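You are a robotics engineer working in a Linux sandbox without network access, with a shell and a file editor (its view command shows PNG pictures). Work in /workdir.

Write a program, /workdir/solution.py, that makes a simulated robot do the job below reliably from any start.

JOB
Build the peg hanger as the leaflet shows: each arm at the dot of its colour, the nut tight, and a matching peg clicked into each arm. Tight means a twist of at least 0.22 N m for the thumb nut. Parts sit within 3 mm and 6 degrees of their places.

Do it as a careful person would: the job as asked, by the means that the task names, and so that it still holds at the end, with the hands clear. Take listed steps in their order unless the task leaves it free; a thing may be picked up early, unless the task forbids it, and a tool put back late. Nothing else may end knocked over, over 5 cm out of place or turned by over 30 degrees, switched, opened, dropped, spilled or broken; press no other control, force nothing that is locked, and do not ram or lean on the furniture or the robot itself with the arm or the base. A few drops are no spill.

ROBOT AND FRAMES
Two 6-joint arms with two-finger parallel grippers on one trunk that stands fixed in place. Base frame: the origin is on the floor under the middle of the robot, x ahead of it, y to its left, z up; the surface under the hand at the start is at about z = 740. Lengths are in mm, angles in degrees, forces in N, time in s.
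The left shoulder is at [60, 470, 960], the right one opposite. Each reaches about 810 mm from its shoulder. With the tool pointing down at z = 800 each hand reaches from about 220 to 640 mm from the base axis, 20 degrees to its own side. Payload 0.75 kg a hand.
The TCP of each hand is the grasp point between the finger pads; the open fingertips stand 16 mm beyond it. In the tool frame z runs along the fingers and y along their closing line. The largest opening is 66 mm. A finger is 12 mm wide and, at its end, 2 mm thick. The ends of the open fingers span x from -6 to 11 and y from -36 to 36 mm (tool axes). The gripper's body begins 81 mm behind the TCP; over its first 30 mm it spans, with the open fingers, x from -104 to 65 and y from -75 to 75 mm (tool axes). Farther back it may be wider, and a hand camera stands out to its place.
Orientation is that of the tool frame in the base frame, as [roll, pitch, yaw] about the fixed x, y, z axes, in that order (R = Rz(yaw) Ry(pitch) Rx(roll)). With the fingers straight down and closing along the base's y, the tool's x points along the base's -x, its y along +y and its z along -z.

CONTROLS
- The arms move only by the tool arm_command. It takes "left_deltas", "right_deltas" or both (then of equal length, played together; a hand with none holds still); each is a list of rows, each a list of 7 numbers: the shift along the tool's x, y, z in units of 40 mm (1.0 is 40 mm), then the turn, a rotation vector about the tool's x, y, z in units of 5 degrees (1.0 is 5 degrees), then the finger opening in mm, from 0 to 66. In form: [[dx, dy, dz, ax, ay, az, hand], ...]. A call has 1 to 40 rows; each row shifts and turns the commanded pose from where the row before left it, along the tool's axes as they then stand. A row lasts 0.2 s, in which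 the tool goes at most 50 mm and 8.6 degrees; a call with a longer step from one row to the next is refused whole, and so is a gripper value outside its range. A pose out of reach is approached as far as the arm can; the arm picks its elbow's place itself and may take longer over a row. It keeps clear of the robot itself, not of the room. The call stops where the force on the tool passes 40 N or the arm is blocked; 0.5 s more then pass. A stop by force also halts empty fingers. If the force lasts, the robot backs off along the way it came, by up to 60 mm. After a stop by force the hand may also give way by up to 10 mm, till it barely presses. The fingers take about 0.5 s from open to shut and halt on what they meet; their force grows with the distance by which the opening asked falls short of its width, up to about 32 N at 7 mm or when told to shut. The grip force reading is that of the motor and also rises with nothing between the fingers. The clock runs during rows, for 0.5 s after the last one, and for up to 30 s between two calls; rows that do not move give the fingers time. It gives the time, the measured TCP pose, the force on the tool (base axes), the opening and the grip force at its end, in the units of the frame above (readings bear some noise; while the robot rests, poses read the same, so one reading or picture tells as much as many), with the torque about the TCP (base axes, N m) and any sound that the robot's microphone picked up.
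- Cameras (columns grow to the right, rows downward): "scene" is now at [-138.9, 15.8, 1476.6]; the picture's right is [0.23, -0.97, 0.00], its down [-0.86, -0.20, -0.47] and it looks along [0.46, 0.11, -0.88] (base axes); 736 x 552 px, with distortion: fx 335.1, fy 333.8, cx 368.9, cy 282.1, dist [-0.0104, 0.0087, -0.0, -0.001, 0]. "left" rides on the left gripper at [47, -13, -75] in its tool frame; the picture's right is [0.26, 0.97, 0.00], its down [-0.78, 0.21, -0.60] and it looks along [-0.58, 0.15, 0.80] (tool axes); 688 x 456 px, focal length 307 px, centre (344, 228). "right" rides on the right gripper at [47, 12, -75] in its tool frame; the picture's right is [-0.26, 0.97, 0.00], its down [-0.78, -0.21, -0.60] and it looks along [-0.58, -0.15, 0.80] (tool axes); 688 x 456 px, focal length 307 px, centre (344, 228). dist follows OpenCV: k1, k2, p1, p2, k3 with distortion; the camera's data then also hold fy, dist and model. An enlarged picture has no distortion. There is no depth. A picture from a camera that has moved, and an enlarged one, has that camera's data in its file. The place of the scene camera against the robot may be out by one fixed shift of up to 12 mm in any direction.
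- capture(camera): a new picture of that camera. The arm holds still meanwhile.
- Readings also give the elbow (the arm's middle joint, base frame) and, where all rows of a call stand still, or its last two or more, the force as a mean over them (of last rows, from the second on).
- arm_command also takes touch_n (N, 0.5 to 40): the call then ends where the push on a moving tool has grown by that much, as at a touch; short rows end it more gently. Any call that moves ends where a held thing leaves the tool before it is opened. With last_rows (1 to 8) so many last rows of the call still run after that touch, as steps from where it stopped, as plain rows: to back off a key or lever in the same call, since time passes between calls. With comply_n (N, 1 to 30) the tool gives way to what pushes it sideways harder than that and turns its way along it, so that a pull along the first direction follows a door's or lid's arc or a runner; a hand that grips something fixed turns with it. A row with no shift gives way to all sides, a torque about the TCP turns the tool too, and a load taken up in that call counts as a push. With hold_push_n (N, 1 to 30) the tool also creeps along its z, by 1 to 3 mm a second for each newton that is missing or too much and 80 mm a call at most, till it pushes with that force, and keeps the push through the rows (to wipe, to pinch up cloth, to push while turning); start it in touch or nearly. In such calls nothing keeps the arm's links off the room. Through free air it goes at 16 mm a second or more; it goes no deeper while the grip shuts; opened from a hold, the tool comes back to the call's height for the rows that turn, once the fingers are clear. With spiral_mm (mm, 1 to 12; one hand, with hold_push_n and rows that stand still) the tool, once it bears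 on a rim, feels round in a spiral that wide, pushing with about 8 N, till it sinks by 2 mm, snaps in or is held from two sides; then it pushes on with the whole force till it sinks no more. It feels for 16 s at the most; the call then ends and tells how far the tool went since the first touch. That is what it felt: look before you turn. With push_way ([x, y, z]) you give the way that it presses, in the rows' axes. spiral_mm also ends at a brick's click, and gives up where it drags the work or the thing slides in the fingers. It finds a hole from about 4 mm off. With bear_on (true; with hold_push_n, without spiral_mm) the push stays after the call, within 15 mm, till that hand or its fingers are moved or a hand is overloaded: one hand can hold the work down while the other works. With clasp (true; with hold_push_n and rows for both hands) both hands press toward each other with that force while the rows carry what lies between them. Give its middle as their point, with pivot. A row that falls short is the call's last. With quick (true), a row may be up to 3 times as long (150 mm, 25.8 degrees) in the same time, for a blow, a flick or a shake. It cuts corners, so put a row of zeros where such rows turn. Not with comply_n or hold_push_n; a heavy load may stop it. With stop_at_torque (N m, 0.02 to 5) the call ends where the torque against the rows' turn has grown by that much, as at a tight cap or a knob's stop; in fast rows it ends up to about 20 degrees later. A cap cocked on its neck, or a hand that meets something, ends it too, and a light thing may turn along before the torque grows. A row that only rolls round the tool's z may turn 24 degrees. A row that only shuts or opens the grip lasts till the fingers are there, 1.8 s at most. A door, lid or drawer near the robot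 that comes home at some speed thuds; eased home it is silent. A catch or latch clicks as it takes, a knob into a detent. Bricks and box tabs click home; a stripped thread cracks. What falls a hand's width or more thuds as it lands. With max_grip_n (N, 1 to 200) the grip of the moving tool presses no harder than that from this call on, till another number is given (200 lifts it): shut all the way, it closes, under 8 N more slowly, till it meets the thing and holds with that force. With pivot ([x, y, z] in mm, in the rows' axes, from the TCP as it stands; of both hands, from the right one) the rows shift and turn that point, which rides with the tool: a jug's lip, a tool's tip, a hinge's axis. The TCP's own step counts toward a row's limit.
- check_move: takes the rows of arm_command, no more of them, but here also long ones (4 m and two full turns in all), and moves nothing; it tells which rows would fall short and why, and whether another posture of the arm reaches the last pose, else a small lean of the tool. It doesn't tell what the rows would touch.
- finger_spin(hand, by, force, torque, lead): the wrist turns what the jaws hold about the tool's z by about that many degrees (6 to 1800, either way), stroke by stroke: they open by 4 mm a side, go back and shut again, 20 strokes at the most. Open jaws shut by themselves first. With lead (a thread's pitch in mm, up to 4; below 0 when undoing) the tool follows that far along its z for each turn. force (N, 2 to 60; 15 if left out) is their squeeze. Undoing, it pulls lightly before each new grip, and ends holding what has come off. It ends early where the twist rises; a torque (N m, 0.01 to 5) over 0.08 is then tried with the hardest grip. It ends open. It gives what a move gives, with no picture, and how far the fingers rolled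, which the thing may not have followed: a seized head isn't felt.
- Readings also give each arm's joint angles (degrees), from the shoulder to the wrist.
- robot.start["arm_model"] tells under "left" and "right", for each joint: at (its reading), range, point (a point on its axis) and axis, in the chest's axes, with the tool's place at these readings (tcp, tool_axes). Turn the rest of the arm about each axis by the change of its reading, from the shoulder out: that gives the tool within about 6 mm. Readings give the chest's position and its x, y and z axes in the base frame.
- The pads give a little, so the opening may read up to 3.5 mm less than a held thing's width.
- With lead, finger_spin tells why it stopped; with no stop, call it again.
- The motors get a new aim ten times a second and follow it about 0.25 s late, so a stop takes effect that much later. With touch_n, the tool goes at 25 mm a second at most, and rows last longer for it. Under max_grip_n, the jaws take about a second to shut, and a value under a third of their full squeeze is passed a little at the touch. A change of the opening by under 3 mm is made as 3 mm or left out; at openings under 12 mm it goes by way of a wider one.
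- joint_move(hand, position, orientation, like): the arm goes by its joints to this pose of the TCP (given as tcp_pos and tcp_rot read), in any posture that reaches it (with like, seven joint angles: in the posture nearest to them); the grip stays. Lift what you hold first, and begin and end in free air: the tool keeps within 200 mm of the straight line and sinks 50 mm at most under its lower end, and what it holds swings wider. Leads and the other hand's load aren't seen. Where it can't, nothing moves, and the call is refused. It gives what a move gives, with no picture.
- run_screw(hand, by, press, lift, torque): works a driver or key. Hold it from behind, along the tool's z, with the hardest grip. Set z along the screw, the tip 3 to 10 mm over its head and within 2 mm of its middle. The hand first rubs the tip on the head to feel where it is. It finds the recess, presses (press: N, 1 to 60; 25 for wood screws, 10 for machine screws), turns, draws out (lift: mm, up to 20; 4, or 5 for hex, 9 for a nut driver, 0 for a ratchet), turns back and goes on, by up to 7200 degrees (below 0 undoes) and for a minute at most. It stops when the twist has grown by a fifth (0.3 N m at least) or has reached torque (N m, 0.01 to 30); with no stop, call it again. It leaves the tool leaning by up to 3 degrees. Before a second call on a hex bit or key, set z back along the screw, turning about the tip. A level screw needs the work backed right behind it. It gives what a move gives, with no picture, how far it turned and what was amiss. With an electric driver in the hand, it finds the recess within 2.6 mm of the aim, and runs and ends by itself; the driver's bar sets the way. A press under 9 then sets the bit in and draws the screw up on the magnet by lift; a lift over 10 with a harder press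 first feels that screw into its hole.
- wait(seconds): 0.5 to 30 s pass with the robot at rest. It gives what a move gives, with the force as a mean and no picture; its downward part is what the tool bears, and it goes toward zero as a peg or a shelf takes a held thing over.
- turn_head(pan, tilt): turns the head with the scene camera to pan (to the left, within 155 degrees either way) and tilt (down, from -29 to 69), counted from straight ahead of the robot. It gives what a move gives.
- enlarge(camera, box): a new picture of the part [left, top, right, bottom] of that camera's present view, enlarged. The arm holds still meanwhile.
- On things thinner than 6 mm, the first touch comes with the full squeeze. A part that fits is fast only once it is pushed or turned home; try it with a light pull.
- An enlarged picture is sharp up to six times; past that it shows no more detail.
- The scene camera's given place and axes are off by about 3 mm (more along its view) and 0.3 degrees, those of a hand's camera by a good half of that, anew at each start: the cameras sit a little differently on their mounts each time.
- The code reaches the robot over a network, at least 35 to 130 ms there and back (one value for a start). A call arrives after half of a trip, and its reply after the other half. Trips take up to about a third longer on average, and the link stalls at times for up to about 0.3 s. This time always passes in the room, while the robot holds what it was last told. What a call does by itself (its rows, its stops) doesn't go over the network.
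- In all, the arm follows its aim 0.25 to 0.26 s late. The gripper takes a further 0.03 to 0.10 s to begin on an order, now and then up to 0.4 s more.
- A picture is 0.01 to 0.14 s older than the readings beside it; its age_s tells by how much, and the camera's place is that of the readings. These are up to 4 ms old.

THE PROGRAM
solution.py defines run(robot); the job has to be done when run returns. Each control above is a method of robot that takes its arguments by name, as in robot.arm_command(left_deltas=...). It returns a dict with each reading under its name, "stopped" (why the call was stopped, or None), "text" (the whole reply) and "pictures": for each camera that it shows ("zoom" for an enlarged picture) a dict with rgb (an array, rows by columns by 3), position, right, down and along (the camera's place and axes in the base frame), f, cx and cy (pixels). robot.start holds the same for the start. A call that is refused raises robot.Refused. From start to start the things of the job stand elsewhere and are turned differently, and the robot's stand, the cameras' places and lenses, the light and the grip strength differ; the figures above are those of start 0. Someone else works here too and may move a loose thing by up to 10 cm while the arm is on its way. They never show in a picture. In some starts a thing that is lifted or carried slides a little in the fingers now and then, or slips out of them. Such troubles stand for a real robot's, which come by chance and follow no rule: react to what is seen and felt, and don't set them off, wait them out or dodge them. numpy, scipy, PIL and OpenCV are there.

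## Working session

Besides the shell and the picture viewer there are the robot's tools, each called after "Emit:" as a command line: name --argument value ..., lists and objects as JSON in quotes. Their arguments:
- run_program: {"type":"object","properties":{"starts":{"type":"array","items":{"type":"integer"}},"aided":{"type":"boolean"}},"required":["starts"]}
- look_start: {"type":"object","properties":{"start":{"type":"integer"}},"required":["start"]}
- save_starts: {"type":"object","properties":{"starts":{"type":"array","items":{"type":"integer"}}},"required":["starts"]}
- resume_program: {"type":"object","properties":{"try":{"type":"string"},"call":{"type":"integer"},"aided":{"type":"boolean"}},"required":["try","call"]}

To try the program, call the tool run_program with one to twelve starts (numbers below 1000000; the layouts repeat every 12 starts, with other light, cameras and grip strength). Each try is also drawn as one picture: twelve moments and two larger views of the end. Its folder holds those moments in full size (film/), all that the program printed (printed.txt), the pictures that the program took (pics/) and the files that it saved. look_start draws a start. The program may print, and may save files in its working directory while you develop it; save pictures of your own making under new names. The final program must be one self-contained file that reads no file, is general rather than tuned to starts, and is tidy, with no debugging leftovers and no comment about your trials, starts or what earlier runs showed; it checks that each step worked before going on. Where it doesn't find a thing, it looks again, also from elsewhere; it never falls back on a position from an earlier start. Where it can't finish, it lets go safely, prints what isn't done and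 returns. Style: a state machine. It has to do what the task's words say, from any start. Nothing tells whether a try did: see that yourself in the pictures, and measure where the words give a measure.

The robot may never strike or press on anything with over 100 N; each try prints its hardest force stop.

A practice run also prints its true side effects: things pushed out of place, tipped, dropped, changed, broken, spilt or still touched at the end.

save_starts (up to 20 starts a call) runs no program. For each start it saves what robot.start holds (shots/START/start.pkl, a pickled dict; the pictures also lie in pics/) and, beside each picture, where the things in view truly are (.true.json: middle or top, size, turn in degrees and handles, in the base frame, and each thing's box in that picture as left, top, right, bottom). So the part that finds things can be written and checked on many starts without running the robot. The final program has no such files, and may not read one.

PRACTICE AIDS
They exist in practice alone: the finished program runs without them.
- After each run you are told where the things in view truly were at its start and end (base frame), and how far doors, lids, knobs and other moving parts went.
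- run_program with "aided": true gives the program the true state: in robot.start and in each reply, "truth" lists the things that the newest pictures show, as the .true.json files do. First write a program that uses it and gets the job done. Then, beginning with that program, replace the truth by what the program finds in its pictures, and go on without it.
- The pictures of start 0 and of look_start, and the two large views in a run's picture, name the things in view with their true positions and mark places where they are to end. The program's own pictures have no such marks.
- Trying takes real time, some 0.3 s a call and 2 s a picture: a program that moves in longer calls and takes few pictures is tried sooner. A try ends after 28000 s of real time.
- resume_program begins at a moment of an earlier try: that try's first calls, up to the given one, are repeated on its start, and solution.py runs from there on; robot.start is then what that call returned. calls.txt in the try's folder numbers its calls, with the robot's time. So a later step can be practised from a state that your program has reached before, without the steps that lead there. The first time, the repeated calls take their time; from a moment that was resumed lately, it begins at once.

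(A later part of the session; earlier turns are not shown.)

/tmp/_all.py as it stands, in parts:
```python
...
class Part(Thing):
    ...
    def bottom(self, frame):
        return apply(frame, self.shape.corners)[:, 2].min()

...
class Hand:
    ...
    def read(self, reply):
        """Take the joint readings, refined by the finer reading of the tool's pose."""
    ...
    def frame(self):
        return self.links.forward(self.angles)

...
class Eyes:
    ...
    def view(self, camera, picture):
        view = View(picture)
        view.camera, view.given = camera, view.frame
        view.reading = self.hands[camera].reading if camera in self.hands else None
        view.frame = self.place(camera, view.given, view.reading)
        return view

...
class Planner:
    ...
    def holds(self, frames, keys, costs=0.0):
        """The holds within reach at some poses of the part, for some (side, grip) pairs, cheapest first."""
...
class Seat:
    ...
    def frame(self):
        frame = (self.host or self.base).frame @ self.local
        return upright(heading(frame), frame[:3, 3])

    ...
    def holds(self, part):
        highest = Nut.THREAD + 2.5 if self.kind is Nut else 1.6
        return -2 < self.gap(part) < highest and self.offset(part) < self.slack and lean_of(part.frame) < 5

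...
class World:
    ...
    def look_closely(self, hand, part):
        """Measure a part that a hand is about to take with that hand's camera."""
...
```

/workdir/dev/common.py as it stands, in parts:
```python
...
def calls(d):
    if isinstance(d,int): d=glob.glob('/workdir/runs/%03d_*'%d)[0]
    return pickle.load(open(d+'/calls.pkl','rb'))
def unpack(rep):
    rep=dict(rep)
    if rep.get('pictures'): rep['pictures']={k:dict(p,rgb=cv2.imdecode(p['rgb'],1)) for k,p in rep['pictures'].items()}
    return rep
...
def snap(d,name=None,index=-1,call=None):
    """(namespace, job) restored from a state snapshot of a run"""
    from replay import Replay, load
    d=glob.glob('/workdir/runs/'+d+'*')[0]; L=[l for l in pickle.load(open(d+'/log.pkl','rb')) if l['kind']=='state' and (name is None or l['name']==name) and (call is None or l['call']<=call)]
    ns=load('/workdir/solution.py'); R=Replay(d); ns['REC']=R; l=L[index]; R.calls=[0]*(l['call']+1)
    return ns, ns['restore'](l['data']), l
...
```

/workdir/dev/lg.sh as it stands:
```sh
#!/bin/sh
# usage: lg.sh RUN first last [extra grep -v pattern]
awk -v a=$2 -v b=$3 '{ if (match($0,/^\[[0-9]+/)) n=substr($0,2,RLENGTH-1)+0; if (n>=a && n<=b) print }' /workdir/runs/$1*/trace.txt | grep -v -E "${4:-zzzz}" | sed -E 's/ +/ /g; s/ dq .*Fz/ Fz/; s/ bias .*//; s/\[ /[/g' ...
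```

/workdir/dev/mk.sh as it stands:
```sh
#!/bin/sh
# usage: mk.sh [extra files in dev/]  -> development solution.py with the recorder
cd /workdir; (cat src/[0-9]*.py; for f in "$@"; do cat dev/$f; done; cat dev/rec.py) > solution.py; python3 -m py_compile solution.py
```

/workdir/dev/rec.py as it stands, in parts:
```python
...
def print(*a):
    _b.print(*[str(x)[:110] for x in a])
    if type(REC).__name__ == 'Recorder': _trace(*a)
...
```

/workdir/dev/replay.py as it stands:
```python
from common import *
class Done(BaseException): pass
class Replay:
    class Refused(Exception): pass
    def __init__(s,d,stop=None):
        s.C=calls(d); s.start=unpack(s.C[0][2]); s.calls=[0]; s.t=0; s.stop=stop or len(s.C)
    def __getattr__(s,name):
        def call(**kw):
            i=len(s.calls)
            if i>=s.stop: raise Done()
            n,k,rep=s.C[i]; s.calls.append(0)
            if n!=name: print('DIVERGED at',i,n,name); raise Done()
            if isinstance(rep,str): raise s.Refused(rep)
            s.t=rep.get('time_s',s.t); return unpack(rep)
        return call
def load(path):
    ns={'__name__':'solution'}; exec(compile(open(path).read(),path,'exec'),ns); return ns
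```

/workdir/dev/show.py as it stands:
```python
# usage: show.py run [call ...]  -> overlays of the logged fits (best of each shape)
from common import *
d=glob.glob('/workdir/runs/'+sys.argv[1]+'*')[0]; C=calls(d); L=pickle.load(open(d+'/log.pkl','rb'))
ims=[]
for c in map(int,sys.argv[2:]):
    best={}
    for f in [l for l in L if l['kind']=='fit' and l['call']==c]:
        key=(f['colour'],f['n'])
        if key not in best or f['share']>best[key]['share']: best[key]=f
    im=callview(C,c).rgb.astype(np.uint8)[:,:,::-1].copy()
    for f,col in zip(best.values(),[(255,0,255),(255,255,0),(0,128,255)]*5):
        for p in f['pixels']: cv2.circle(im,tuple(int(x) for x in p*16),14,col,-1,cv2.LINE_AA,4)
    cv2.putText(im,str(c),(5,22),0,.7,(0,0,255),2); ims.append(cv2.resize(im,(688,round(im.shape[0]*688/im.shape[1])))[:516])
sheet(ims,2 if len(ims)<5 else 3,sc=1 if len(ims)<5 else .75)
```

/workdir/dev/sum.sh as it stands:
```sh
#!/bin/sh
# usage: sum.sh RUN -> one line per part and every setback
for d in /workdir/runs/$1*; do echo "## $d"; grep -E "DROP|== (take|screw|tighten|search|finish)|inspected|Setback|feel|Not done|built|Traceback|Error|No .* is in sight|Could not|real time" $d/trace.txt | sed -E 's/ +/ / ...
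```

```bash
cd /workdir/dev; sed -i 's/,leaf\])$/,leaf],0.4)/' v17.py; sh mk.sh trace.py; cat > z12.py <<'EOF'
"""replay every close look before a take"""
from common import *
import io,contextlib
for d in sys.argv[1:]:
    d=glob.glob('/workdir/runs/'+d)[0]; run=d.split('/')[-1]
    C=calls(d); LL=pickle.load(open(d+'/log.pkl','rb')); L=[l for l in LL if l['kind']=='state']; normal=[]
    ns=None
    for i in [i for i,l in enumerate(L) if l['name']=='take']:
        if ns is None: ns,job,l=snap(run,None,i); ns['VERBOSE']=0; ns['QUIET'][0]=1
        else: l=L[i]; job=ns['restore'](l['data'])
        c=next((c for c in range(l['call']+1,min(l['call']+6,len(C))) if C[c][0]=='enlarge'),None)
        if c is None: continue
        hand=job.holds[0].hand; part=job.part; w=job.world
        hand.read(C[c-1][2]); v=job.eyes.view(hand.side,unpack(C[c][2])['pictures']['zoom']); job.eyes.zoom=lambda *a: v
        before=part.frame; was=part.toppled; fits=[]; cf=ns['World'].close_fit
        def close_fit(view,part,frame):
            f=cf(w,view,part,frame); fits.append((round(f.share,2),round(part.bottom(f.frame)-part.bottom(frame)))); return f
        w.close_fit=close_fit
        try: w.look_closely(hand,part); res='ok'
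        except ns['Setback'] as e: res=str(e)
        if was or res!='ok': print(run,c,part.name,before[2,:3].round(1),'->',part.frame[2,:3].round(1),res[-25:],[(float(a),int(b)) for a,b in fits])
        else: normal.append(fits[0])
    print(run,'normal: least share',np.sort([n[0] for n in normal])[:3],'dz',np.sort([abs(n[1]) for n in normal])[-3:],flush=True)
EOF
(python3 z12.py 034_start3 034_start4 034_start5 034_start6 034_start7 034_start8 034_start9 034_start10 > /tmp/a.txt 2>&1 &  python3 z12.py 033_start3 033_start4 033_start5 033_start6 032_start38 032_start44 032_start46 032_start47 031_start25 031_start34 > /tmp/b.txt 2>&1; wait); cat /tmp/a.txt /tmp/b.txt | cut -c1-220
```

```text
034_start3 33 green arm [-0. -1. -0.] -> [0. 0. 1.]  otherwise than it seemed [(0.37, 0), (0.62, 1), (0.66, -7), (0.39, -6), (0.24, -9), (0.37, 0), (0.41, -4), (0.55, 0), (0.63, -8)]
034_start3 39 green arm [-0. -1. -0.] -> [0. 0. 1.]  otherwise than it seemed [(0.54, -3), (1.0, 0), (0.73, 0), (0.54, -3), (0.25, -2), (0.54, -3), (0.49, -3), (1.0, -1), (0.75, -2)]
034_start3 normal: least share [0.87 0.96] dz [0 1]
034_start4 119 green peg [0. 0. 1.] -> [0. 0. 1.] n peg is not where it was [(0.0, 0)]
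034_start4 139 red peg [-0. -1.  0.] -> [-0. -1.  0.] ok [(0.92, -1)]
034_start4 161 red peg [-1. -0. -0.] -> [-1.  0. -0.] ok [(0.96, -2)]
034_start4 normal: least share [0.69 0.84 0.91] dz [0 1 3]
034_start5 50 green arm [ 0. -0. -1.] -> [-0.  1.  0.]  otherwise than it seemed [(0.15, 19), (0.42, 2), (0.47, -2), (0.67, -6), (0.81, -5), (0.65, -5), (0.67, -7), (0.43, 1), (0.47, -2)]
034_start5 61 green arm [ 0.1 -0.  -1. ] -> [ 0.  -0.2 -1. ] ok [(0.81, -2), (0.82, -2), (0.72, -6), (0.67, -3), (0.52, -3), (0.6, -5), (0.39, -3), (0.82, -1), (0.69, -5)]
034_start5 75 green arm [ 0.  -0.2 -1. ] -> [ 0.1 -0.1 -1. ] ok [(0.8, -4), (0.68, 1), (0.65, -5), (0.59, -7), (0.46, -13), (0.49, -1), (0.42, -3), (0.82, -4), (0.63, -5)]
034_start5 87 green arm [ 0.1 -0.1 -1. ] -> [ 0.1 -0.1 -1. ] n arm is not where it was [(0.45, 7), (0.14, 17), (0.21, 16), (0.41, -10), (0.31, -15), (0.08, -20), (0.32, -9), (0.25, 15), (0.27, 15)]
034_start5 93 green arm [ 0.1 -0.1 -1. ] -> [ 0.1 -0.1 -1. ] n arm is not where it was [(0.23, 17), (0.41, 14), (0.41, 13), (0.29, -17), (0.45, -15), (0.34, -16), (0.31, -17), (0.52, 11), (0.57, 11)]
034_start5 104 green arm [ 0. -0. -1.] -> [0. 1. 0.]  otherwise than it seemed [(0.38, -2), (0.46, -5), (0.56, -1), (0.37, 0), (0.76, -1), (0.39, 0), (0.56, -1), (0.38, -2), (0.41, 5)]
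034_start5 110 green arm [ 0. -0. -1.] -> [ 0. -1. -0.]  otherwise than it seemed [(0.18, 0), (0.22, -1), (0.45, -4), (0.65, -4), (0.61, -1), (0.7, -4), (0.73, -2), (0.18, 0), (0.44, -4)]
034_start5 normal: least share [0.97] dz [1]
034_start6 47 green arm [ 0. -1. -0.] -> [ 0. -1.  0.] ok [(0.95, -2)]
034_start6 194 green peg [-0. -1.  0.] -> [ 0. -1.  0.] ok [(0.84, -1), (0.84, -1), (0.53, 0), (0.35, 1), (0.4, 0)]
034_start6 normal: least share [0.76 0.92 0.93] dz [1 2 2]
034_start7 47 green arm [ 0.1  0.  -1. ] -> [ 0.1 -0.  -1. ] ok [(0.76, -2), (0.77, -1), (0.45, -1), (0.39, -2), (0.34, -1), (0.38, 1), (0.31, -1), (0.76, -2), (0.38, -2)]
034_start7 175 red peg [-1. -0. -0.] -> [ 0. -1.  0.]  otherwise than it seemed [(0.34, 1), (0.92, -2), (0.49, -1), (0.35, 1), (0.34, 0)]
034_start7 181 red peg [-1. -0. -0.] -> [ 0. -1.  0.]  otherwise than it seemed [(0.38, 2), (0.73, -4), (0.47, -1), (0.37, 2), (0.35, 1)]
034_start7 187 red peg [-1. -0. -0.] -> [ 0. -1.  0.]  otherwise than it seemed [(0.31, -1), (0.95, -2), (0.44, 0), (0.31, -1), (0.37, 0)]
034_start7 193 red peg [-1. -0. -0.] -> [ 0. -1.  0.]  otherwise than it seemed [(0.22, 0), (0.94, -2), (0.57, 1), (0.23, 0), (0.42, 0)]
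034_start7 199 red peg [-1. -0. -0.] -> [-0. -1.  0.]  otherwise than it seemed [(0.38, 3), (0.74, -3), (0.38, 0), (0.39, 3), (0.28, 1)]
034_start7 205 red peg [-1. -0. -0.] -> [ 0. -1.  0.]  otherwise than it seemed [(0.59, 2), (0.85, -1), (0.5, -2), (0.58, 2), (0.52, 0)]
034_start7 normal: least share [0.8  0.81 0.82] dz [1 2 2]
034_start8 33 green arm [ 0. -0.  1.] -> [ 0. -0.  1.] n arm is not where it was [(0.26, -4)]
034_start8 54 green arm [ 0.1  0.  -1. ] -> [ 0.  0. -1.] ok [(0.94, -2)]
034_start8 215 red peg [-0. -1.  0.] -> [-0. -1.  0.] ok [(0.7, -1), (0.72, -1), (0.41, -1), (0.44, 2), (0.31, 0)]
034_start8 normal: least share [0.67 0.8  0.82] dz [1 1 1]
034_start9 139 green peg [-1.   0.1 -0. ] -> [ 0. -1. -0.]  otherwise than it seemed [(0.72, -1), (0.97, -1), (0.49, -4), (0.73, -1), (0.55, -2)]
034_start9 150 green peg [ 0. -1. -0.] -> [-0.1 -1.  -0. ] ok [(0.95, -3)]
034_start9 216 red peg [-1. -0. -0.] -> [-1.  0. -0.] ok [(0.97, -2)]
034_start9 normal: least share [0.67 0.68 0.9 ] dz [2 2 4]
034_start10 350 red peg [-1. -0. -0.] -> [-1. -0. -0.] ok [(0.96, -1)]
034_start10 normal: least share [0.76 0.78 0.8 ] dz [1 1 1]
033_start3 50 green arm [-0.  0.  1.] -> [-0.  0.  1.] n arm is not where it was [(0.0, 0)]
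033_start3 normal: least share [0.78 0.86 0.9 ] dz [0 1 1]
033_start4 normal: least share [0.67 0.84 0.86] dz [1 1 3]
033_start5 47 green arm [ 0. -1.  0.] -> [ 0. -1. -0.] ok [(0.56, 0), (0.48, -1), (0.53, -2), (0.42, 0), (0.42, -5), (0.61, 0), (0.57, -2), (0.58, 2), (0.5, -6)]
033_start5 normal: least share [0.65 0.76 0.86] dz [1 1 2]
033_start6 normal: least share [0.71 0.71 0.86] dz [1 1 1]
032_start38 33 green arm [0. 0. 1.] -> [0. 0. 1.] n arm is not where it was [(0.0, 0)]
032_start38 normal: least share [0.78 0.8  0.83] dz [2 3 3]
032_start44 normal: least share [0.66 0.73 0.75] dz [2 2 2]
032_start46 553 red peg [0. 0. 1.] -> [0. 0. 1.] d peg is not where it was [(0.91, -1)]
032_start46 normal: least share [0.77 0.77 0.79] dz [1 1 1]
032_start47 72 red arm [-0. -0.  1.] -> [-0. -0.  1.] d arm is not where it was [(0.0, 0)]
032_start47 302 blue arm [0. 0. 1.] -> [0. 0. 1.] e arm is not where it was [(0.0, 0)]
032_start47 normal: least share [0.68 0.71 0.82] dz [1 1 1]
031_start25 normal: least share [0.77 0.78 0.78] dz [2 2 2]
031_start34 155 green arm [-0.  0.  1.] -> [-0.  0.  1.] n arm is not where it was [(0.0, 0)]
031_start34 284 blue arm [0. 0. 1.] -> [0. 0. 1.] e arm is not where it was [(0.25, 0)]
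031_start34 normal: least share [0.63 0.75 0.76] dz [1 1 2]
```

```bash
cd /workdir/dev; python3 show.py 032_start46 553; sh lg.sh 032_start46 550 566 'follow|nudge|loose'; cd ..; timeout 500 python3 dev/dry.py 3,5 0-0 2>&1 | tail -5
```

```text
[550 784s 3496r] fit l green 128 0.7 76 [0.87 -0.02 -0.29 -0. -0.07 -0.07]
[551 784s 3497r] fit r green 128 0.7 68 [0.37 0.18 -0.15 -0.01 -0.01 0.01]
[551 784s 3497r] fit s+l+r green 132 0.84 249 [-0.22 -0.09 -0.23 -0.52 -1.01 0.54]
[551 784s 3497r] inspected True green peg gap -0.23 off 0.18 turn [0.84 -1.14 127.95]
[551 784s 3497r] == choose
[551 784s 3498r] == take red peg 89 R(0,32 az79 t76 b80) R(0,32 az36 t76 b36)
[553 788s 3505r] fit r red 132 0.91 21 [-1.06 -0.52 -1.1 -0.51 0.01 -2.2 ]
Setback: the red peg is not where it was
[553 788s 3505r] == recover
[555 792s 3511r] == survey
[557 792s 3515r] == choose
[557 792s 3515r] == take red peg 89 R(0,41 az-11 t38 b61) R(0,41 az59 t38 b73) L(0,20 az-120 t69 b63) L(0,20 az0 t69 b76)
[559 797s 3524r] fit r red 132 0.77 88 [-0.17 -0.58 -0.67 -0.03 0.27 -2.46]
[566 803s 3546r] fingers 0 14.0 [-0. -0.64 0.15 -0.25 -0.1 -0.09] 0.12
[566 803s 3546r] == hand_over
layout 3 seed 0 done 18 calls 411 rows 2201 far 0
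layout 5 seed 0 done 18 calls 391 rows 2146 far 0
```

View /workdir/m1.png

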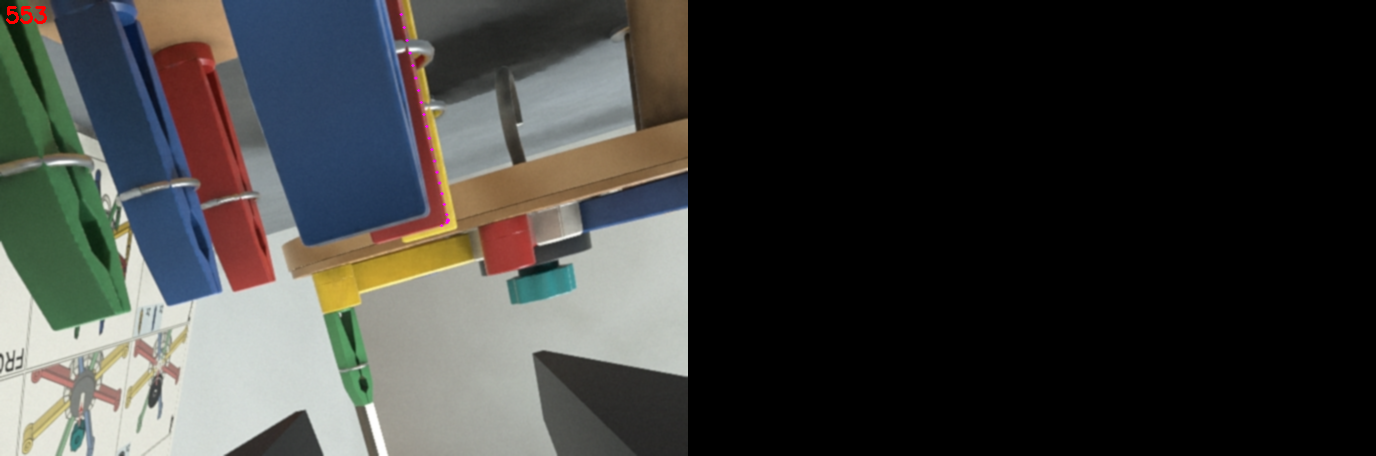

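```bash
cd /workdir; sh dev/mk.sh trace.py; rm -rf src_v5; cp -r src src_v5
```

```text
(no output)
```

Emit:
run_program --starts '[27,28,29,30]'

```text
start 27: the program ran to its end; ended at 1047 s after 827 calls; force stops 0; side effects: none; picture: runs/035_start27/film.png
truly, at the start (base frame, mm): hanger arm middle [583.0, 184.0, 749.0], turned -2.0 degrees; hanger arm middle [361.0, 14.0, 749.0], turned 28.0 degrees; hanger arm middle [269.0, 269.0, 749.0], turned -166.0 degrees; hanger arm middle [495.0, 293.0, 749.0], turned -5.0 degrees; hanger arm middle [459.0, 234.0, 749.0], turned 1.0 degrees; hanger arm middle [742.0, 320.0, 749.0], turned -141.0 degrees; hanger arm middle [522.0, 95.0, 749.0], turned -24.0 degrees; hanger arm middle [366.0, 127.0, 749.0], turned 8.0 degrees; clamping disc middle [371.0, -255.0, 744.0], turned 102.0 degrees; swivel peg middle [536.0, -281.0, 785.0], turned -89.0 degrees; swivel peg middle [593.0, -328.0, 785.0], turned -89.0 degrees; swivel peg middle [534.0, -185.0, 785.0], turned -89.0 degrees; swivel peg middle [591.0, -232.0, 785.0], turned -89.0 degrees; swivel peg middle [590.0, -184.0, 785.0], turned -89.0 degrees; swivel peg middle [535.0, -233.0, 785.0], turned -89.0 degrees; swivel peg middle [592.0, -280.0, 785.0], turned -89.0 degrees
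truly, at the end (base frame, mm): hanger arm middle [521.0, 25.0, 828.0], turned 90.0 degrees; hanger arm middle [573.0, -103.0, 828.0], turned -46.0 degrees; hanger arm middle [595.0, -48.0, 828.0], turned 3.0 degrees; hanger arm middle [574.0, 3.0, 828.0], turned 45.0 degrees; hanger arm middle [520.0, -124.0, 828.0], turned -89.0 degrees; hanger arm middle [470.0, 7.0, 828.0], turned 130.0 degrees; hanger arm middle [446.0, -47.0, 828.0], turned 177.0 degrees; hanger arm middle [467.0, -102.0, 828.0], turned -135.0 degrees; clamping disc middle [521.0, -50.0, 837.0], turned -103.0 degrees; swivel peg middle [521.0, -165.0, 862.0], turned -90.0 degrees; swivel peg middle [601.0, -133.0, 863.0], turned -43.0 degrees; swivel peg middle [405.0, -45.0, 863.0], turned 176.0 degrees; swivel peg middle [438.0, -130.0, 863.0], turned -137.0 degrees; swivel peg middle [521.0, 66.0, 863.0], turned -127.0 degrees; swivel peg middle [444.0, 38.0, 863.0], turned -49.0 degrees; swivel peg middle [636.0, -46.0, 863.0], turned -140.0 degrees
Setback: the left hand missed the yellow arm
Setback: the blue arm is not where it was
The peg hanger is built.
real time 4657

start 28: the program ran to its end; ended at 1037 s after 824 calls; force stops 0; side effects: none; picture: runs/035_start28/film.png
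truly, at the start (base frame, mm): hanger arm middle [589.0, 242.0, 749.0], turned 0.0 degrees; hanger arm middle [398.0, 206.0, 749.0], turned -156.0 degrees; hanger arm middle [473.0, 429.0, 749.0], turned -83.0 degrees; hanger arm middle [653.0, 320.0, 749.0], turned 21.0 degrees; hanger arm middle [460.0, 302.0, 749.0], turned -21.0 degrees; hanger arm middle [535.0, 398.0, 749.0], turned 74.0 degrees; hanger arm middle [631.0, 180.0, 749.0], turned -176.0 degrees; hanger arm middle [496.0, 207.0, 749.0], turned -65.0 degrees; clamping disc middle [326.0, -124.0, 744.0], turned 106.0 degrees; swivel peg middle [514.0, -317.0, 785.0], turned -123.0 degrees; swivel peg middle [535.0, -388.0, 785.0], turned -123.0 degrees; swivel peg middle [566.0, -237.0, 785.0], turned -123.0 degrees; swivel peg middle [587.0, -307.0, 785.0], turned -123.0 degrees; swivel peg middle [613.0, -267.0, 785.0], turned -123.0 degrees; swivel peg middle [540.0, -277.0, 785.0], turned -123.0 degrees; swivel peg middle [561.0, -348.0, 785.0], turned -123.0 degrees
truly, at the end (base frame, mm): hanger arm middle [521.0, 75.0, 828.0], turned 90.0 degrees; hanger arm middle [468.0, 54.0, 828.0], turned 135.0 degrees; hanger arm middle [595.0, 0.0, 828.0], turned 0.0 degrees; hanger arm middle [467.0, -52.0, 828.0], turned -136.0 degrees; hanger arm middle [519.0, -74.0, 828.0], turned -91.0 degrees; hanger arm middle [574.0, -53.0, 828.0], turned -45.0 degrees; hanger arm middle [445.0, 0.0, 828.0], turned -179.0 degrees; hanger arm middle [574.0, 53.0, 828.0], turned 43.0 degrees; clamping disc middle [521.0, 1.0, 837.0], turned -165.0 degrees; swivel peg middle [519.0, -115.0, 863.0], turned -94.0 degrees; swivel peg middle [439.0, 83.0, 863.0], turned -45.0 degrees; swivel peg middle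 [636.0, 1.0, 863.0], turned -51.0 degrees; swivel peg middle [438.0, -80.0, 863.0], turned -135.0 degrees; swivel peg middle [521.0, 116.0, 863.0], turned 91.0 degrees; swivel peg middle [603.0, -82.0, 863.0], turned -42.0 degrees; swivel peg middle [404.0, 0.0, 863.0], turned -3.0 degrees
The peg hanger is built.
real time 4915

start 29: the program ran to its end; ended at 1038 s after 796 calls; force stops 0; side effects: none; picture: runs/035_start29/film.png
truly, at the start (base frame, mm): hanger arm middle [660.0, 255.0, 749.0], turned -21.0 degrees; hanger arm middle [471.0, 271.0, 749.0], turned -96.0 degrees; hanger arm middle [440.0, 451.0, 749.0], turned -15.0 degrees; hanger arm middle [635.0, 353.0, 749.0], turned -11.0 degrees; hanger arm middle [510.0, 361.0, 749.0], turned -4.0 degrees; hanger arm middle [618.0, 448.0, 749.0], turned 31.0 degrees; hanger arm middle [560.0, 258.0, 749.0], turned 121.0 degrees; hanger arm middle [304.0, 355.0, 749.0], turned -19.0 degrees; clamping disc middle [300.0, -142.0, 744.0], turned 105.0 degrees; swivel peg middle [524.0, -203.0, 785.0], turned -101.0 degrees; swivel peg middle [569.0, -261.0, 785.0], turned -101.0 degrees; swivel peg middle [543.0, -108.0, 785.0], turned -101.0 degrees; swivel peg middle [588.0, -167.0, 785.0], turned -101.0 degrees; swivel peg middle [598.0, -120.0, 785.0], turned -101.0 degrees; swivel peg middle [533.0, -155.0, 785.0], turned -101.0 degrees; swivel peg middle [579.0, -214.0, 785.0], turned -101.0 degrees
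truly, at the end (base frame, mm): hanger arm middle [519.0, 25.0, 828.0], turned -90.0 degrees; hanger arm middle [467.0, 155.0, 828.0], turned 134.0 degrees; hanger arm middle [595.0, 99.0, 828.0], turned -1.0 degrees; hanger arm middle [466.0, 49.0, 828.0], turned -136.0 degrees; hanger arm middle [523.0, 176.0, 828.0], turned 86.0 degrees; hanger arm middle [573.0, 48.0, 828.0], turned -44.0 degrees; hanger arm middle [445.0, 101.0, 828.0], turned 179.0 degrees; hanger arm middle [574.0, 152.0, 828.0], turned 42.0 degrees; clamping disc middle [519.0, 100.0, 837.0], turned 150.0 degrees; swivel peg middle [526.0, 217.0, 863.0], turned 91.0 degrees; swivel peg middle [439.0, 184.0, 863.0], turned -44.0 degrees; swivel peg middle [404.0, 102.0, 863.0], turned 4.0 degrees; swivel peg middle [604.0, 180.0, 863.0], turned 41.0 degrees; swivel peg middle [519.0, -16.0, 863.0], turned -91.0 degrees; swivel peg middle [602.0, 19.0, 863.0], turned -39.0 degrees; swivel peg middle [636.0, 99.0, 863.0], turned 3.0 degrees
Setback: the red arm is not where it was
The peg hanger is built.
real time 4712

start 30: the program ran to its end; ended at 956 s after 763 calls; force stops 0; side effects: none; picture: runs/035_start30/film.png
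truly, at the start (base frame, mm): hanger arm middle [623.0, 200.0, 749.0], turned -2.0 degrees; hanger arm middle [337.0, 63.0, 749.0], turned 91.0 degrees; hanger arm middle [323.0, 292.0, 749.0], turned -16.0 degrees; hanger arm middle [586.0, 246.0, 749.0], turned 0.0 degrees; hanger arm middle [443.0, 270.0, 749.0], turned 22.0 degrees; hanger arm middle [498.0, 368.0, 749.0], turned -149.0 degrees; hanger arm middle [469.0, 100.0, 749.0], turned 139.0 degrees; hanger arm middle [416.0, 202.0, 749.0], turned -14.0 degrees; clamping disc middle [738.0, -294.0, 744.0], turned -58.0 degrees; swivel peg middle [508.0, -340.0, 785.0], turned -99.0 degrees; swivel peg middle [556.0, -395.0, 785.0], turned -99.0 degrees; swivel peg middle [522.0, -245.0, 785.0], turned -99.0 degrees; swivel peg middle [570.0, -301.0, 785.0], turned -99.0 degrees; swivel peg middle [578.0, -253.0, 785.0], turned -99.0 degrees; swivel peg middle [515.0, -292.0, 785.0], turned -99.0 degrees; swivel peg middle [563.0, -348.0, 785.0], turned -99.0 degrees
truly, at the end (base frame, mm): hanger arm middle [519.0, -125.0, 828.0], turned -91.0 degrees; hanger arm middle [573.0, -102.0, 828.0], turned -42.0 degrees; hanger arm middle [445.0, -47.0, 828.0], turned 177.0 degrees; hanger arm middle [465.0, -101.0, 828.0], turned -136.0 degrees; hanger arm middle [523.0, 25.0, 828.0], turned 86.0 degrees; hanger arm middle [469.0, 6.0, 828.0], turned 132.0 degrees; hanger arm middle [595.0, -49.0, 828.0], turned 1.0 degrees; hanger arm middle [574.0, 2.0, 828.0], turned 43.0 degrees; clamping disc middle [520.0, -50.0, 837.0], turned 56.0 degrees; swivel peg middle [518.0, -166.0, 863.0], turned -91.0 degrees; swivel peg middle [441.0, 36.0, 863.0], turned -46.0 degrees; swivel peg middle [404.0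, -45.0, 863.0], turned 178.0 degrees; swivel peg middle [436.0, -129.0, 863.0], turned -135.0 degrees; swivel peg middle [525.0, 66.0, 863.0], turned -129.0 degrees; swivel peg middle [603.0, -130.0, 863.0], turned -43.0 degrees; swivel peg middle [636.0, -49.0, 863.0], turned -138.0 degrees
Setback: the left hand missed the blue arm
The peg hanger is built.
real time 4438
```

```bash
cd /workdir/dev; sh sum.sh 035 | cut -c1-170
```

```text
## /workdir/runs/035_start27

[31 45s 143r] green arm 0 L(53,7 113 t0 b122) L(53,7 -120 t0 b102) R(38,7 59 t40 b48) R(38,7 0 t40 b36)
[46 71s 216r] green arm 0 R(38,7 59 t40 b48) R(38,7 0 t40 b36) feel  -> gap -0.16 off 0.52
[82 110s 380r] red arm -89 L(53,7 -49 t0 b78) L(53,7 -140 t0 b75) R(53,7 39 t20 b61) R(53,7 90 t19 b51)
[96 135s 469r] red arm -89 R(53,7 39 t20 b61) R(53,7 90 t19 b51) feel  -> gap -0.0 off 0.24
[128 169s 584r] red arm 91 L(53,7 -1 t20 b55) L(53,7 -80 t19 b101) L(53,7 99 t40 b56) L(53,7 -89 t40 b48)
[140 187s 640r] red arm 91 L(53,7 99 t40 b56) L(53,7 -89 t40 b48)  -> gap -0.08 off 0.29
[167 219s 765r] green arm -180 L(3,12 -24 t23 b78) L(3,12 -80 t24 b64) R(53,7 99 t19 b102) R(53,7 0 t19 b57)
[179 242s 830r] green arm -180 R(53,7 99 t19 b102) R(53,7 0 t19 b57) feel  -> gap -0.07 off 0.55
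[211 276s 947r] yellow arm -45 L(3,12 28 t36 b45) L(3,12 -44 t40 b26)
Setback: the left hand missed the yellow arm
[225 296s 983r] yellow arm -45 L(3,12 33 t40 b31) L(3,12 -44 t44 b34)  -> gap 0.04 off 0.33
[265 334s 1071r] blue arm 45 L(53,7 -97 t0 b76) L(53,7 20 t0 b65) R(38,7 20 t40 b65) R(38,7 45 t40 b47)
[280 357s 1110r] blue arm 45 R(38,7 20 t40 b65) R(38,7 45 t40 b47)  -> gap -0.09 off 0.19
[304 381s 1199r] blue arm -135 L(53,7 57 t0 b80) L(53,7 -120 t0 b56) R(53,7 59 t9 b70) R(53,7 45 t9 b61)
Setback: the blue arm is not where it was
[310 391s 1232r] blue arm -135 L(53,7 -171 t29^ b81) L(53,7 59 t30^ b52) R(53,7 59 t19 b64) R(53,7 45 t19 b74)
[322 414s 1326r] blue arm -135 R(53,7 59 t19 b64) R(53,7 45 t19 b74) feel  -> gap -0.07 off 0.35
[359 452s 1525r] yellow arm 135 L(91,11 23 t48 b43) L(91,11 -95 t48 b77) L(53,7 -80 t29 b55) L(53,7 -44 t29 b62)
[371 474s 1589r] yellow arm 135 L(53,7 -80 t29 b55) L(53,7 -44 t29 b62)  -> gap -0.01 off 0.4
[401 499s 1698r] dark disc 0 R(0,5 74 t31 b119) R(0,5 75 t32 b53)  -> gap -0.06 off 0.75
[432 527s 1819r] teal nut 0 R(1,9 53 t37 b117) R(1,9 45 t38 b66)  -> gap 9.29 off 0.46
[462 554s 1951r] == screw
[520 761s 3081r] == tighten  -> gap 0.23 off 0.77
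[532 774s 3147r] green peg 0 R(0,32 92 t45 b52) R(0,32 37 t45 b40)  -> gap 0.01 off 1.4
[570 808s 3407r] red peg -91 R(0,20 1 t9 b73) R(0,20 0 t9 b54)  -> gap -0.39 off 0.25
[607 842s 3618r] red peg 91 R(0,32 92 t45 b46) R(0,32 53 t45 b43)  -> gap -0.13 off 0.17
[640 872s 3843r] green peg 177 R(0,32 92 t29 b63) R(0,32 -3 t30 b66)  -> gap -0.08 off 0.31
[676 905s 4128r] yellow peg -45 R(0,20 1 t29 b82) R(0,20 45 t29 b50)  -> gap -0.03 off 0.58
[714 939s 4300r] blue peg 46 R(0,32 92 t54 b72) R(0,32 45 t54 b37)  -> gap -0.08 off 0.2
[752 974s 4430r] blue peg -136 R(0,20 1 t19 b60) R(0,20 -46 t20 b60)  -> gap -0.12 off 0.12
[789 1010s 4541r] yellow peg 132 R(0,41 1 t38 b91) R(0,41 42 t38 b62)  -> gap -0.07 off 0.16
[827 1046s 4657r] == finish
The peg hanger is built.
real time 4657
## /workdir/runs/035_start28

[31 45s 141r] green arm 0 L(3,12 -83 t58 b88) L(3,12 0 t58 b44)  -> gap -0.11 off 0.52
[57 74s 251r] red arm -91 L(53,7 -123 t0 b88) L(53,7 -120 t0 b89) R(53,7 59 t29 b56) R(53,7 88 t29 b53)
[72 96s 332r] red arm -91 R(53,7 59 t29 b56) R(53,7 88 t29 b53)  -> gap -0.05 off 0.11
[114 130s 476r] red arm 89 L(53,7 0 t10 b52) L(53,7 -80 t9 b97) L(53,7 99 t30^ b57) L(53,7 -90 t30^ b53)
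[128 150s 546r] red arm 89 L(53,7 99 t30^ b57) L(53,7 -90 t30^ b53)  -> gap -0.08 off 0.68
[159 181s 651r] green arm 178 L(22,7 3 t30 b37) L(22,7 -1 t29 b43)  -> gap -0.13 off 0.52
[198 214s 789r] yellow arm -47 L(3,12 73 t44 b71) L(3,12 -46 t44 b54)  -> gap -0.04 off 0.31
[227 245s 916r] blue arm 44 L(53,7 -110 t0 b65) L(53,7 40 t0 b81) R(3,12 40 t40 b68) R(3,12 43 t40 b49)
[242 269s 960r] blue arm 44 R(3,12 40 t40 b68) R(3,12 43 t40 b49)  -> gap -0.02 off 0.51
[269 296s 1025r] blue arm -135 L(53,7 21 t20 b48) L(53,7 -80 t19 b79) R(53,7 99 t19 b76) R(53,7 45 t19 b64)
[284 320s 1064r] blue arm -135 R(53,7 99 t19 b76) R(53,7 45 t19 b64) feel  -> gap -0.03 off 0.68
[316 353s 1157r] yellow arm 135 L(53,7 23 t20 b98) L(53,7 -45 t20 b64)  -> gap -0.09 off 0.28
[341 378s 1256r] dark disc 0 L(0,5 -59 t31 b52) L(0,5 -52 t32 b49) feel  -> gap -0.23 off 0.9
[368 412s 1449r] teal nut 6 R(0,9 92 t38 b125) R(0,9 73 t38 b48) feel  -> gap 9.36 off 1.0
[400 444s 1599r] == screw
[458 647s 2873r] == tighten  -> gap 0.81 off 0.58
[475 664s 2925r] green peg -1 R(0,41 -32 t54 b73) R(0,41 36 t54 b38)  -> gap -0.1 off 0.11
[510 699s 3064r] red peg -92 R(0,20 -32 t19 b87) R(0,20 -1 t19 b55) feel  -> gap 0.09 off 0.32
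[557 753s 3446r] red peg 89 R(0,41 -32 t38 b62) R(0,41 59 t38 b73) L(0,20 -120 t69 b63) L(0,20 -1 t69 b87)  -> gap -0.29 off 0.18
[607 811s 3858r] green peg 180 R(0,20 -32 t19 b78) R(0,20 89 t20 b55) feel  -> gap -0.07 off 0.52
[667 877s 4349r] yellow peg -47 R(0,41 -32 t38 b83) R(0,41 43 t38 b52)  -> gap -0.09 off 0.17
[704 912s 4466r] blue peg 43 R(0,50 58 t61 b113) R(0,50 42 t61 b28) feel  -> gap 0.51 off 0.12
[747 965s 4686r] blue peg -136 R(0,32 58 t9 b58) R(0,32 43 t9 b61)  -> gap 0.07 off 0.14
[788 1000s 4800r] yellow peg 135 R(0,20 -32 t38 b98) R(0,20 44 t38 b50)  -> gap -0.12 off 0.14
[824 1035s 4915r] == finish
The peg hanger is built.
real time 4915
## /workdir/runs/035_start29

[31 46s 138r] green arm 0 L(53,7 -121 t0 b98) L(53,7 -100 t0 b55) L(53,7 -100 t40 b87) L(53,7 0 t40 b47)
[42 65s 184r] green arm 0 L(53,7 -100 t40 b87) L(53,7 0 t40 b47)  -> gap -0.18 off 0.26
[69 92s 299r] red arm -90 L(3,12 -21 t24 b63) L(3,12 -90 t24 b40)  -> gap -0.19 off 0.56
[99 121s 426r] red arm 91 L(53,7 -117 t0 b76) L(53,7 90 t0 b46)
Setback: the red arm is not where it was
[105 130s 456r] red arm 91 L(53,7 176 t30^ b66) L(53,7 -89 t30^ b67)  -> gap 0.07 off 0.64
[132 159s 578r] green arm -180 L(53,7 -58 t19 b70) L(53,7 0 t20 b70) feel  -> gap -0.05 off 0.68
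[166 199s 726r] yellow arm -45 L(53,7 31 t40 b79) L(53,7 -45 t40 b53)  -> gap 0.04 off 0.64
[208 238s 897r] blue arm 45 L(53,7 -150 t0 b124) L(53,7 -100 t0 b55) L(53,7 -100 t40 b87) L(53,7 45 t40 b21)
[219 256s 932r] blue arm 45 L(53,7 -100 t40 b87) L(53,7 45 t40 b21) feel  -> gap -0.05 off 0.42
[251 308s 1079r] blue arm -136 L(53,7 -11 t19 b58) L(53,7 -59 t19 b71) R(53,7 120 t40 b65) R(53,7 44 t40 b60)
[263 330s 1115r] blue arm -136 R(53,7 120 t40 b65) R(53,7 44 t40 b60)  -> gap -0.07 off 0.4
[290 356s 1220r] yellow arm 135 L(53,7 53 t0 b80) L(53,7 -45 t0 b57) feel  -> gap 0.01 off 0.34
[323 399s 1458r] dark disc 0 L(0,5 -60 t31 b48) L(0,5 -52 t31 b70)  -> gap -0.13 off 0.87
[353 429s 1582r] teal nut 8 R(1,9 29 t14 b76) R(1,9 42 t15 b81) L(0,9 -47 t29 b64) L(0,9 -37 t29 b67)
[365 448s 1621r] teal nut 8 L(0,9 -47 t29 b64) L(0,9 -37 t29 b67) feel  -> gap 9.54 off 0.68
[397 488s 1814r] == screw
[455 671s 2912r] == tighten  -> gap 0.85 off 1.35
[470 685s 2944r] green peg 1 R(0,20 79 t54 b70) R(0,20 105 t54 b72) L(0,50 -75 t54 b85) L(0,50 1 t54 b44)  -> gap -0.1 off 0.27
[518 738s 3192r] red peg -92 R(0,32 79 t54 b54) R(0,32 88 t54 b55)  -> gap -0.34 off 0.16
[553 770s 3386r] red peg 88 R(0,20 -11 t69 b93) R(0,20 120 t69 b63) L(0,41 -59 t38 b73) L(0,41 -1 t38 b88)  -> gap -0.28 off 0.19
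[600 829s 3795r] green peg 178 R(0,41 -11 t54 b67) R(0,41 88 t54 b59)  -> gap 0.03 off 0.59
[636 867s 4094r] yellow peg -45 R(0,41 -11 t54 b80) R(0,41 44 t54 b45)  -> gap -0.12 off 0.17
[673 904s 4299r] blue peg 43 R(0,20 -11 t69 b73) R(0,20 120 t69 b63) L(0,41 -59 t38 b73) L(0,41 -46 t38 b64)  -> gap -0.14 off 0.48
[720 960s 4445r] blue peg -137 R(0,32 79 t29 b84) R(0,32 43 t29 b60)  -> gap 0.94 off 0.57
[759 997s 4576r] yellow peg 134 R(0,41 -11 t54 b92) R(0,41 44 t54 b23)  -> gap -0.24 off 0.21
[796 1036s 4711r] == finish
The peg hanger is built.
real time 4712
## /workdir/runs/035_start30

[31 46s 138r] green arm 0 L(53,7 -40 t19 b76) L(53,7 -80 t19 b64) R(38,7 100 t40 b102) R(38,7 0 t40 b40)
[44 69s 202r] green arm 0 R(38,7 100 t40 b102) R(38,7 0 t40 b40)  -> gap -0.08 off 0.59
[71 96s 312r] red arm 90 L(53,7 -157 t39 b57) L(53,7 -90 t40 b48) feel  -> gap 0.01 off 0.44
[100 142s 524r] red arm -92 L(53,7 -1 t30 b57) L(53,7 -59 t29 b55) R(53,7 120 t19 b97) R(53,7 88 t20 b57)
[113 164s 603r] red arm -92 R(53,7 120 t19 b97) R(53,7 88 t20 b57)  -> gap 0.1 off 0.62
[139 187s 683r] green arm 179 L(53,7 163 t30^ b91) L(53,7 -1 t30^ b32)  -> gap 0.14 off 0.18
[166 217s 804r] blue arm 44 L(53,7 -100 t0 b84) L(53,7 59 t0 b103) R(38,7 59 t40 b50) R(38,7 44 t40 b50)
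[181 242s 881r] blue arm 44 R(38,7 59 t40 b50) R(38,7 44 t40 b50)  -> gap -0.09 off 0.53
[208 268s 952r] yellow arm -45 L(53,7 -13 t0 b72) L(53,7 19 t0 b102) L(3,12 -160 t48 b61) L(3,12 -45 t48 b43)
[222 289s 990r] yellow arm -45 L(3,12 -160 t48 b61) L(3,12 -45 t48 b43)  -> gap 0.04 off 0.28
[249 320s 1058r] yellow arm 135 L(53,7 31 t20 b97) L(53,7 -45 t20 b50)  -> gap 0.0 off 0.65
[275 346s 1114r] blue arm -135 L(53,7 0 t10 b53) L(53,7 -100 t9 b67) R(53,7 80 t9 b71) R(53,7 45 t9 b63)
Setback: the left hand missed the blue arm
[289 363s 1150r] blue arm -135 L(38,7 -179 t19^ b43) L(38,7 59 t19^ b65) R(53,7 59 t19 b65) R(53,7 45 t19 b76)
[301 385s 1230r] blue arm -135 R(53,7 59 t19 b65) R(53,7 45 t19 b76)  -> gap -0.05 off 0.35
[330 411s 1345r] dark disc 0 R(0,6 16 t39 b42) R(0,6 22 t40 b69)  -> gap -0.02 off 1.05
[355 437s 1459r] teal nut 5 R(1,9 -13 t29 b117) R(1,9 20 t29 b56)  -> gap 9.61 off 0.34
[382 463s 1545r] == screw
[441 662s 2773r] == tighten  -> gap 0.34 off 1.0
[454 674s 2818r] green peg -1 R(0,32 82 t45 b75) R(0,32 36 t45 b44)  -> gap 0.01 off 0.31
[494 710s 2924r] red peg 87 R(0,32 82 t45 b69) R(0,32 49 t45 b45)  -> gap -0.13 off 0.17
[532 745s 3090r] red peg -90 R(0,20 -8 t9 b88) R(0,20 0 t9 b57)  -> gap -0.29 off 0.09
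[568 777s 3322r] green peg 177 R(0,32 82 t9 b70) R(0,32 -3 t9 b54)  -> gap 0.25 off 0.4
[608 814s 3573r] blue peg 42 R(0,32 82 t54 b90) R(0,32 42 t54 b41)  -> gap -0.09 off 0.12
[645 848s 3863r] yellow peg -46 R(0,20 -8 t29 b97) R(0,20 43 t29 b53)  -> gap -0.33 off 0.23
[684 884s 4169r] yellow peg 134 R(0,41 -8 t29 b97) R(0,41 43 t29 b55)  -> gap 0.05 off 0.25
[723 920s 4326r] blue peg -137 R(0,32 82 t9 b61) R(0,32 43 t9 b73)  -> gap 0.08 off 0.08
[763 955s 4438r] == finish
The peg hanger is built.
real time 4438
```

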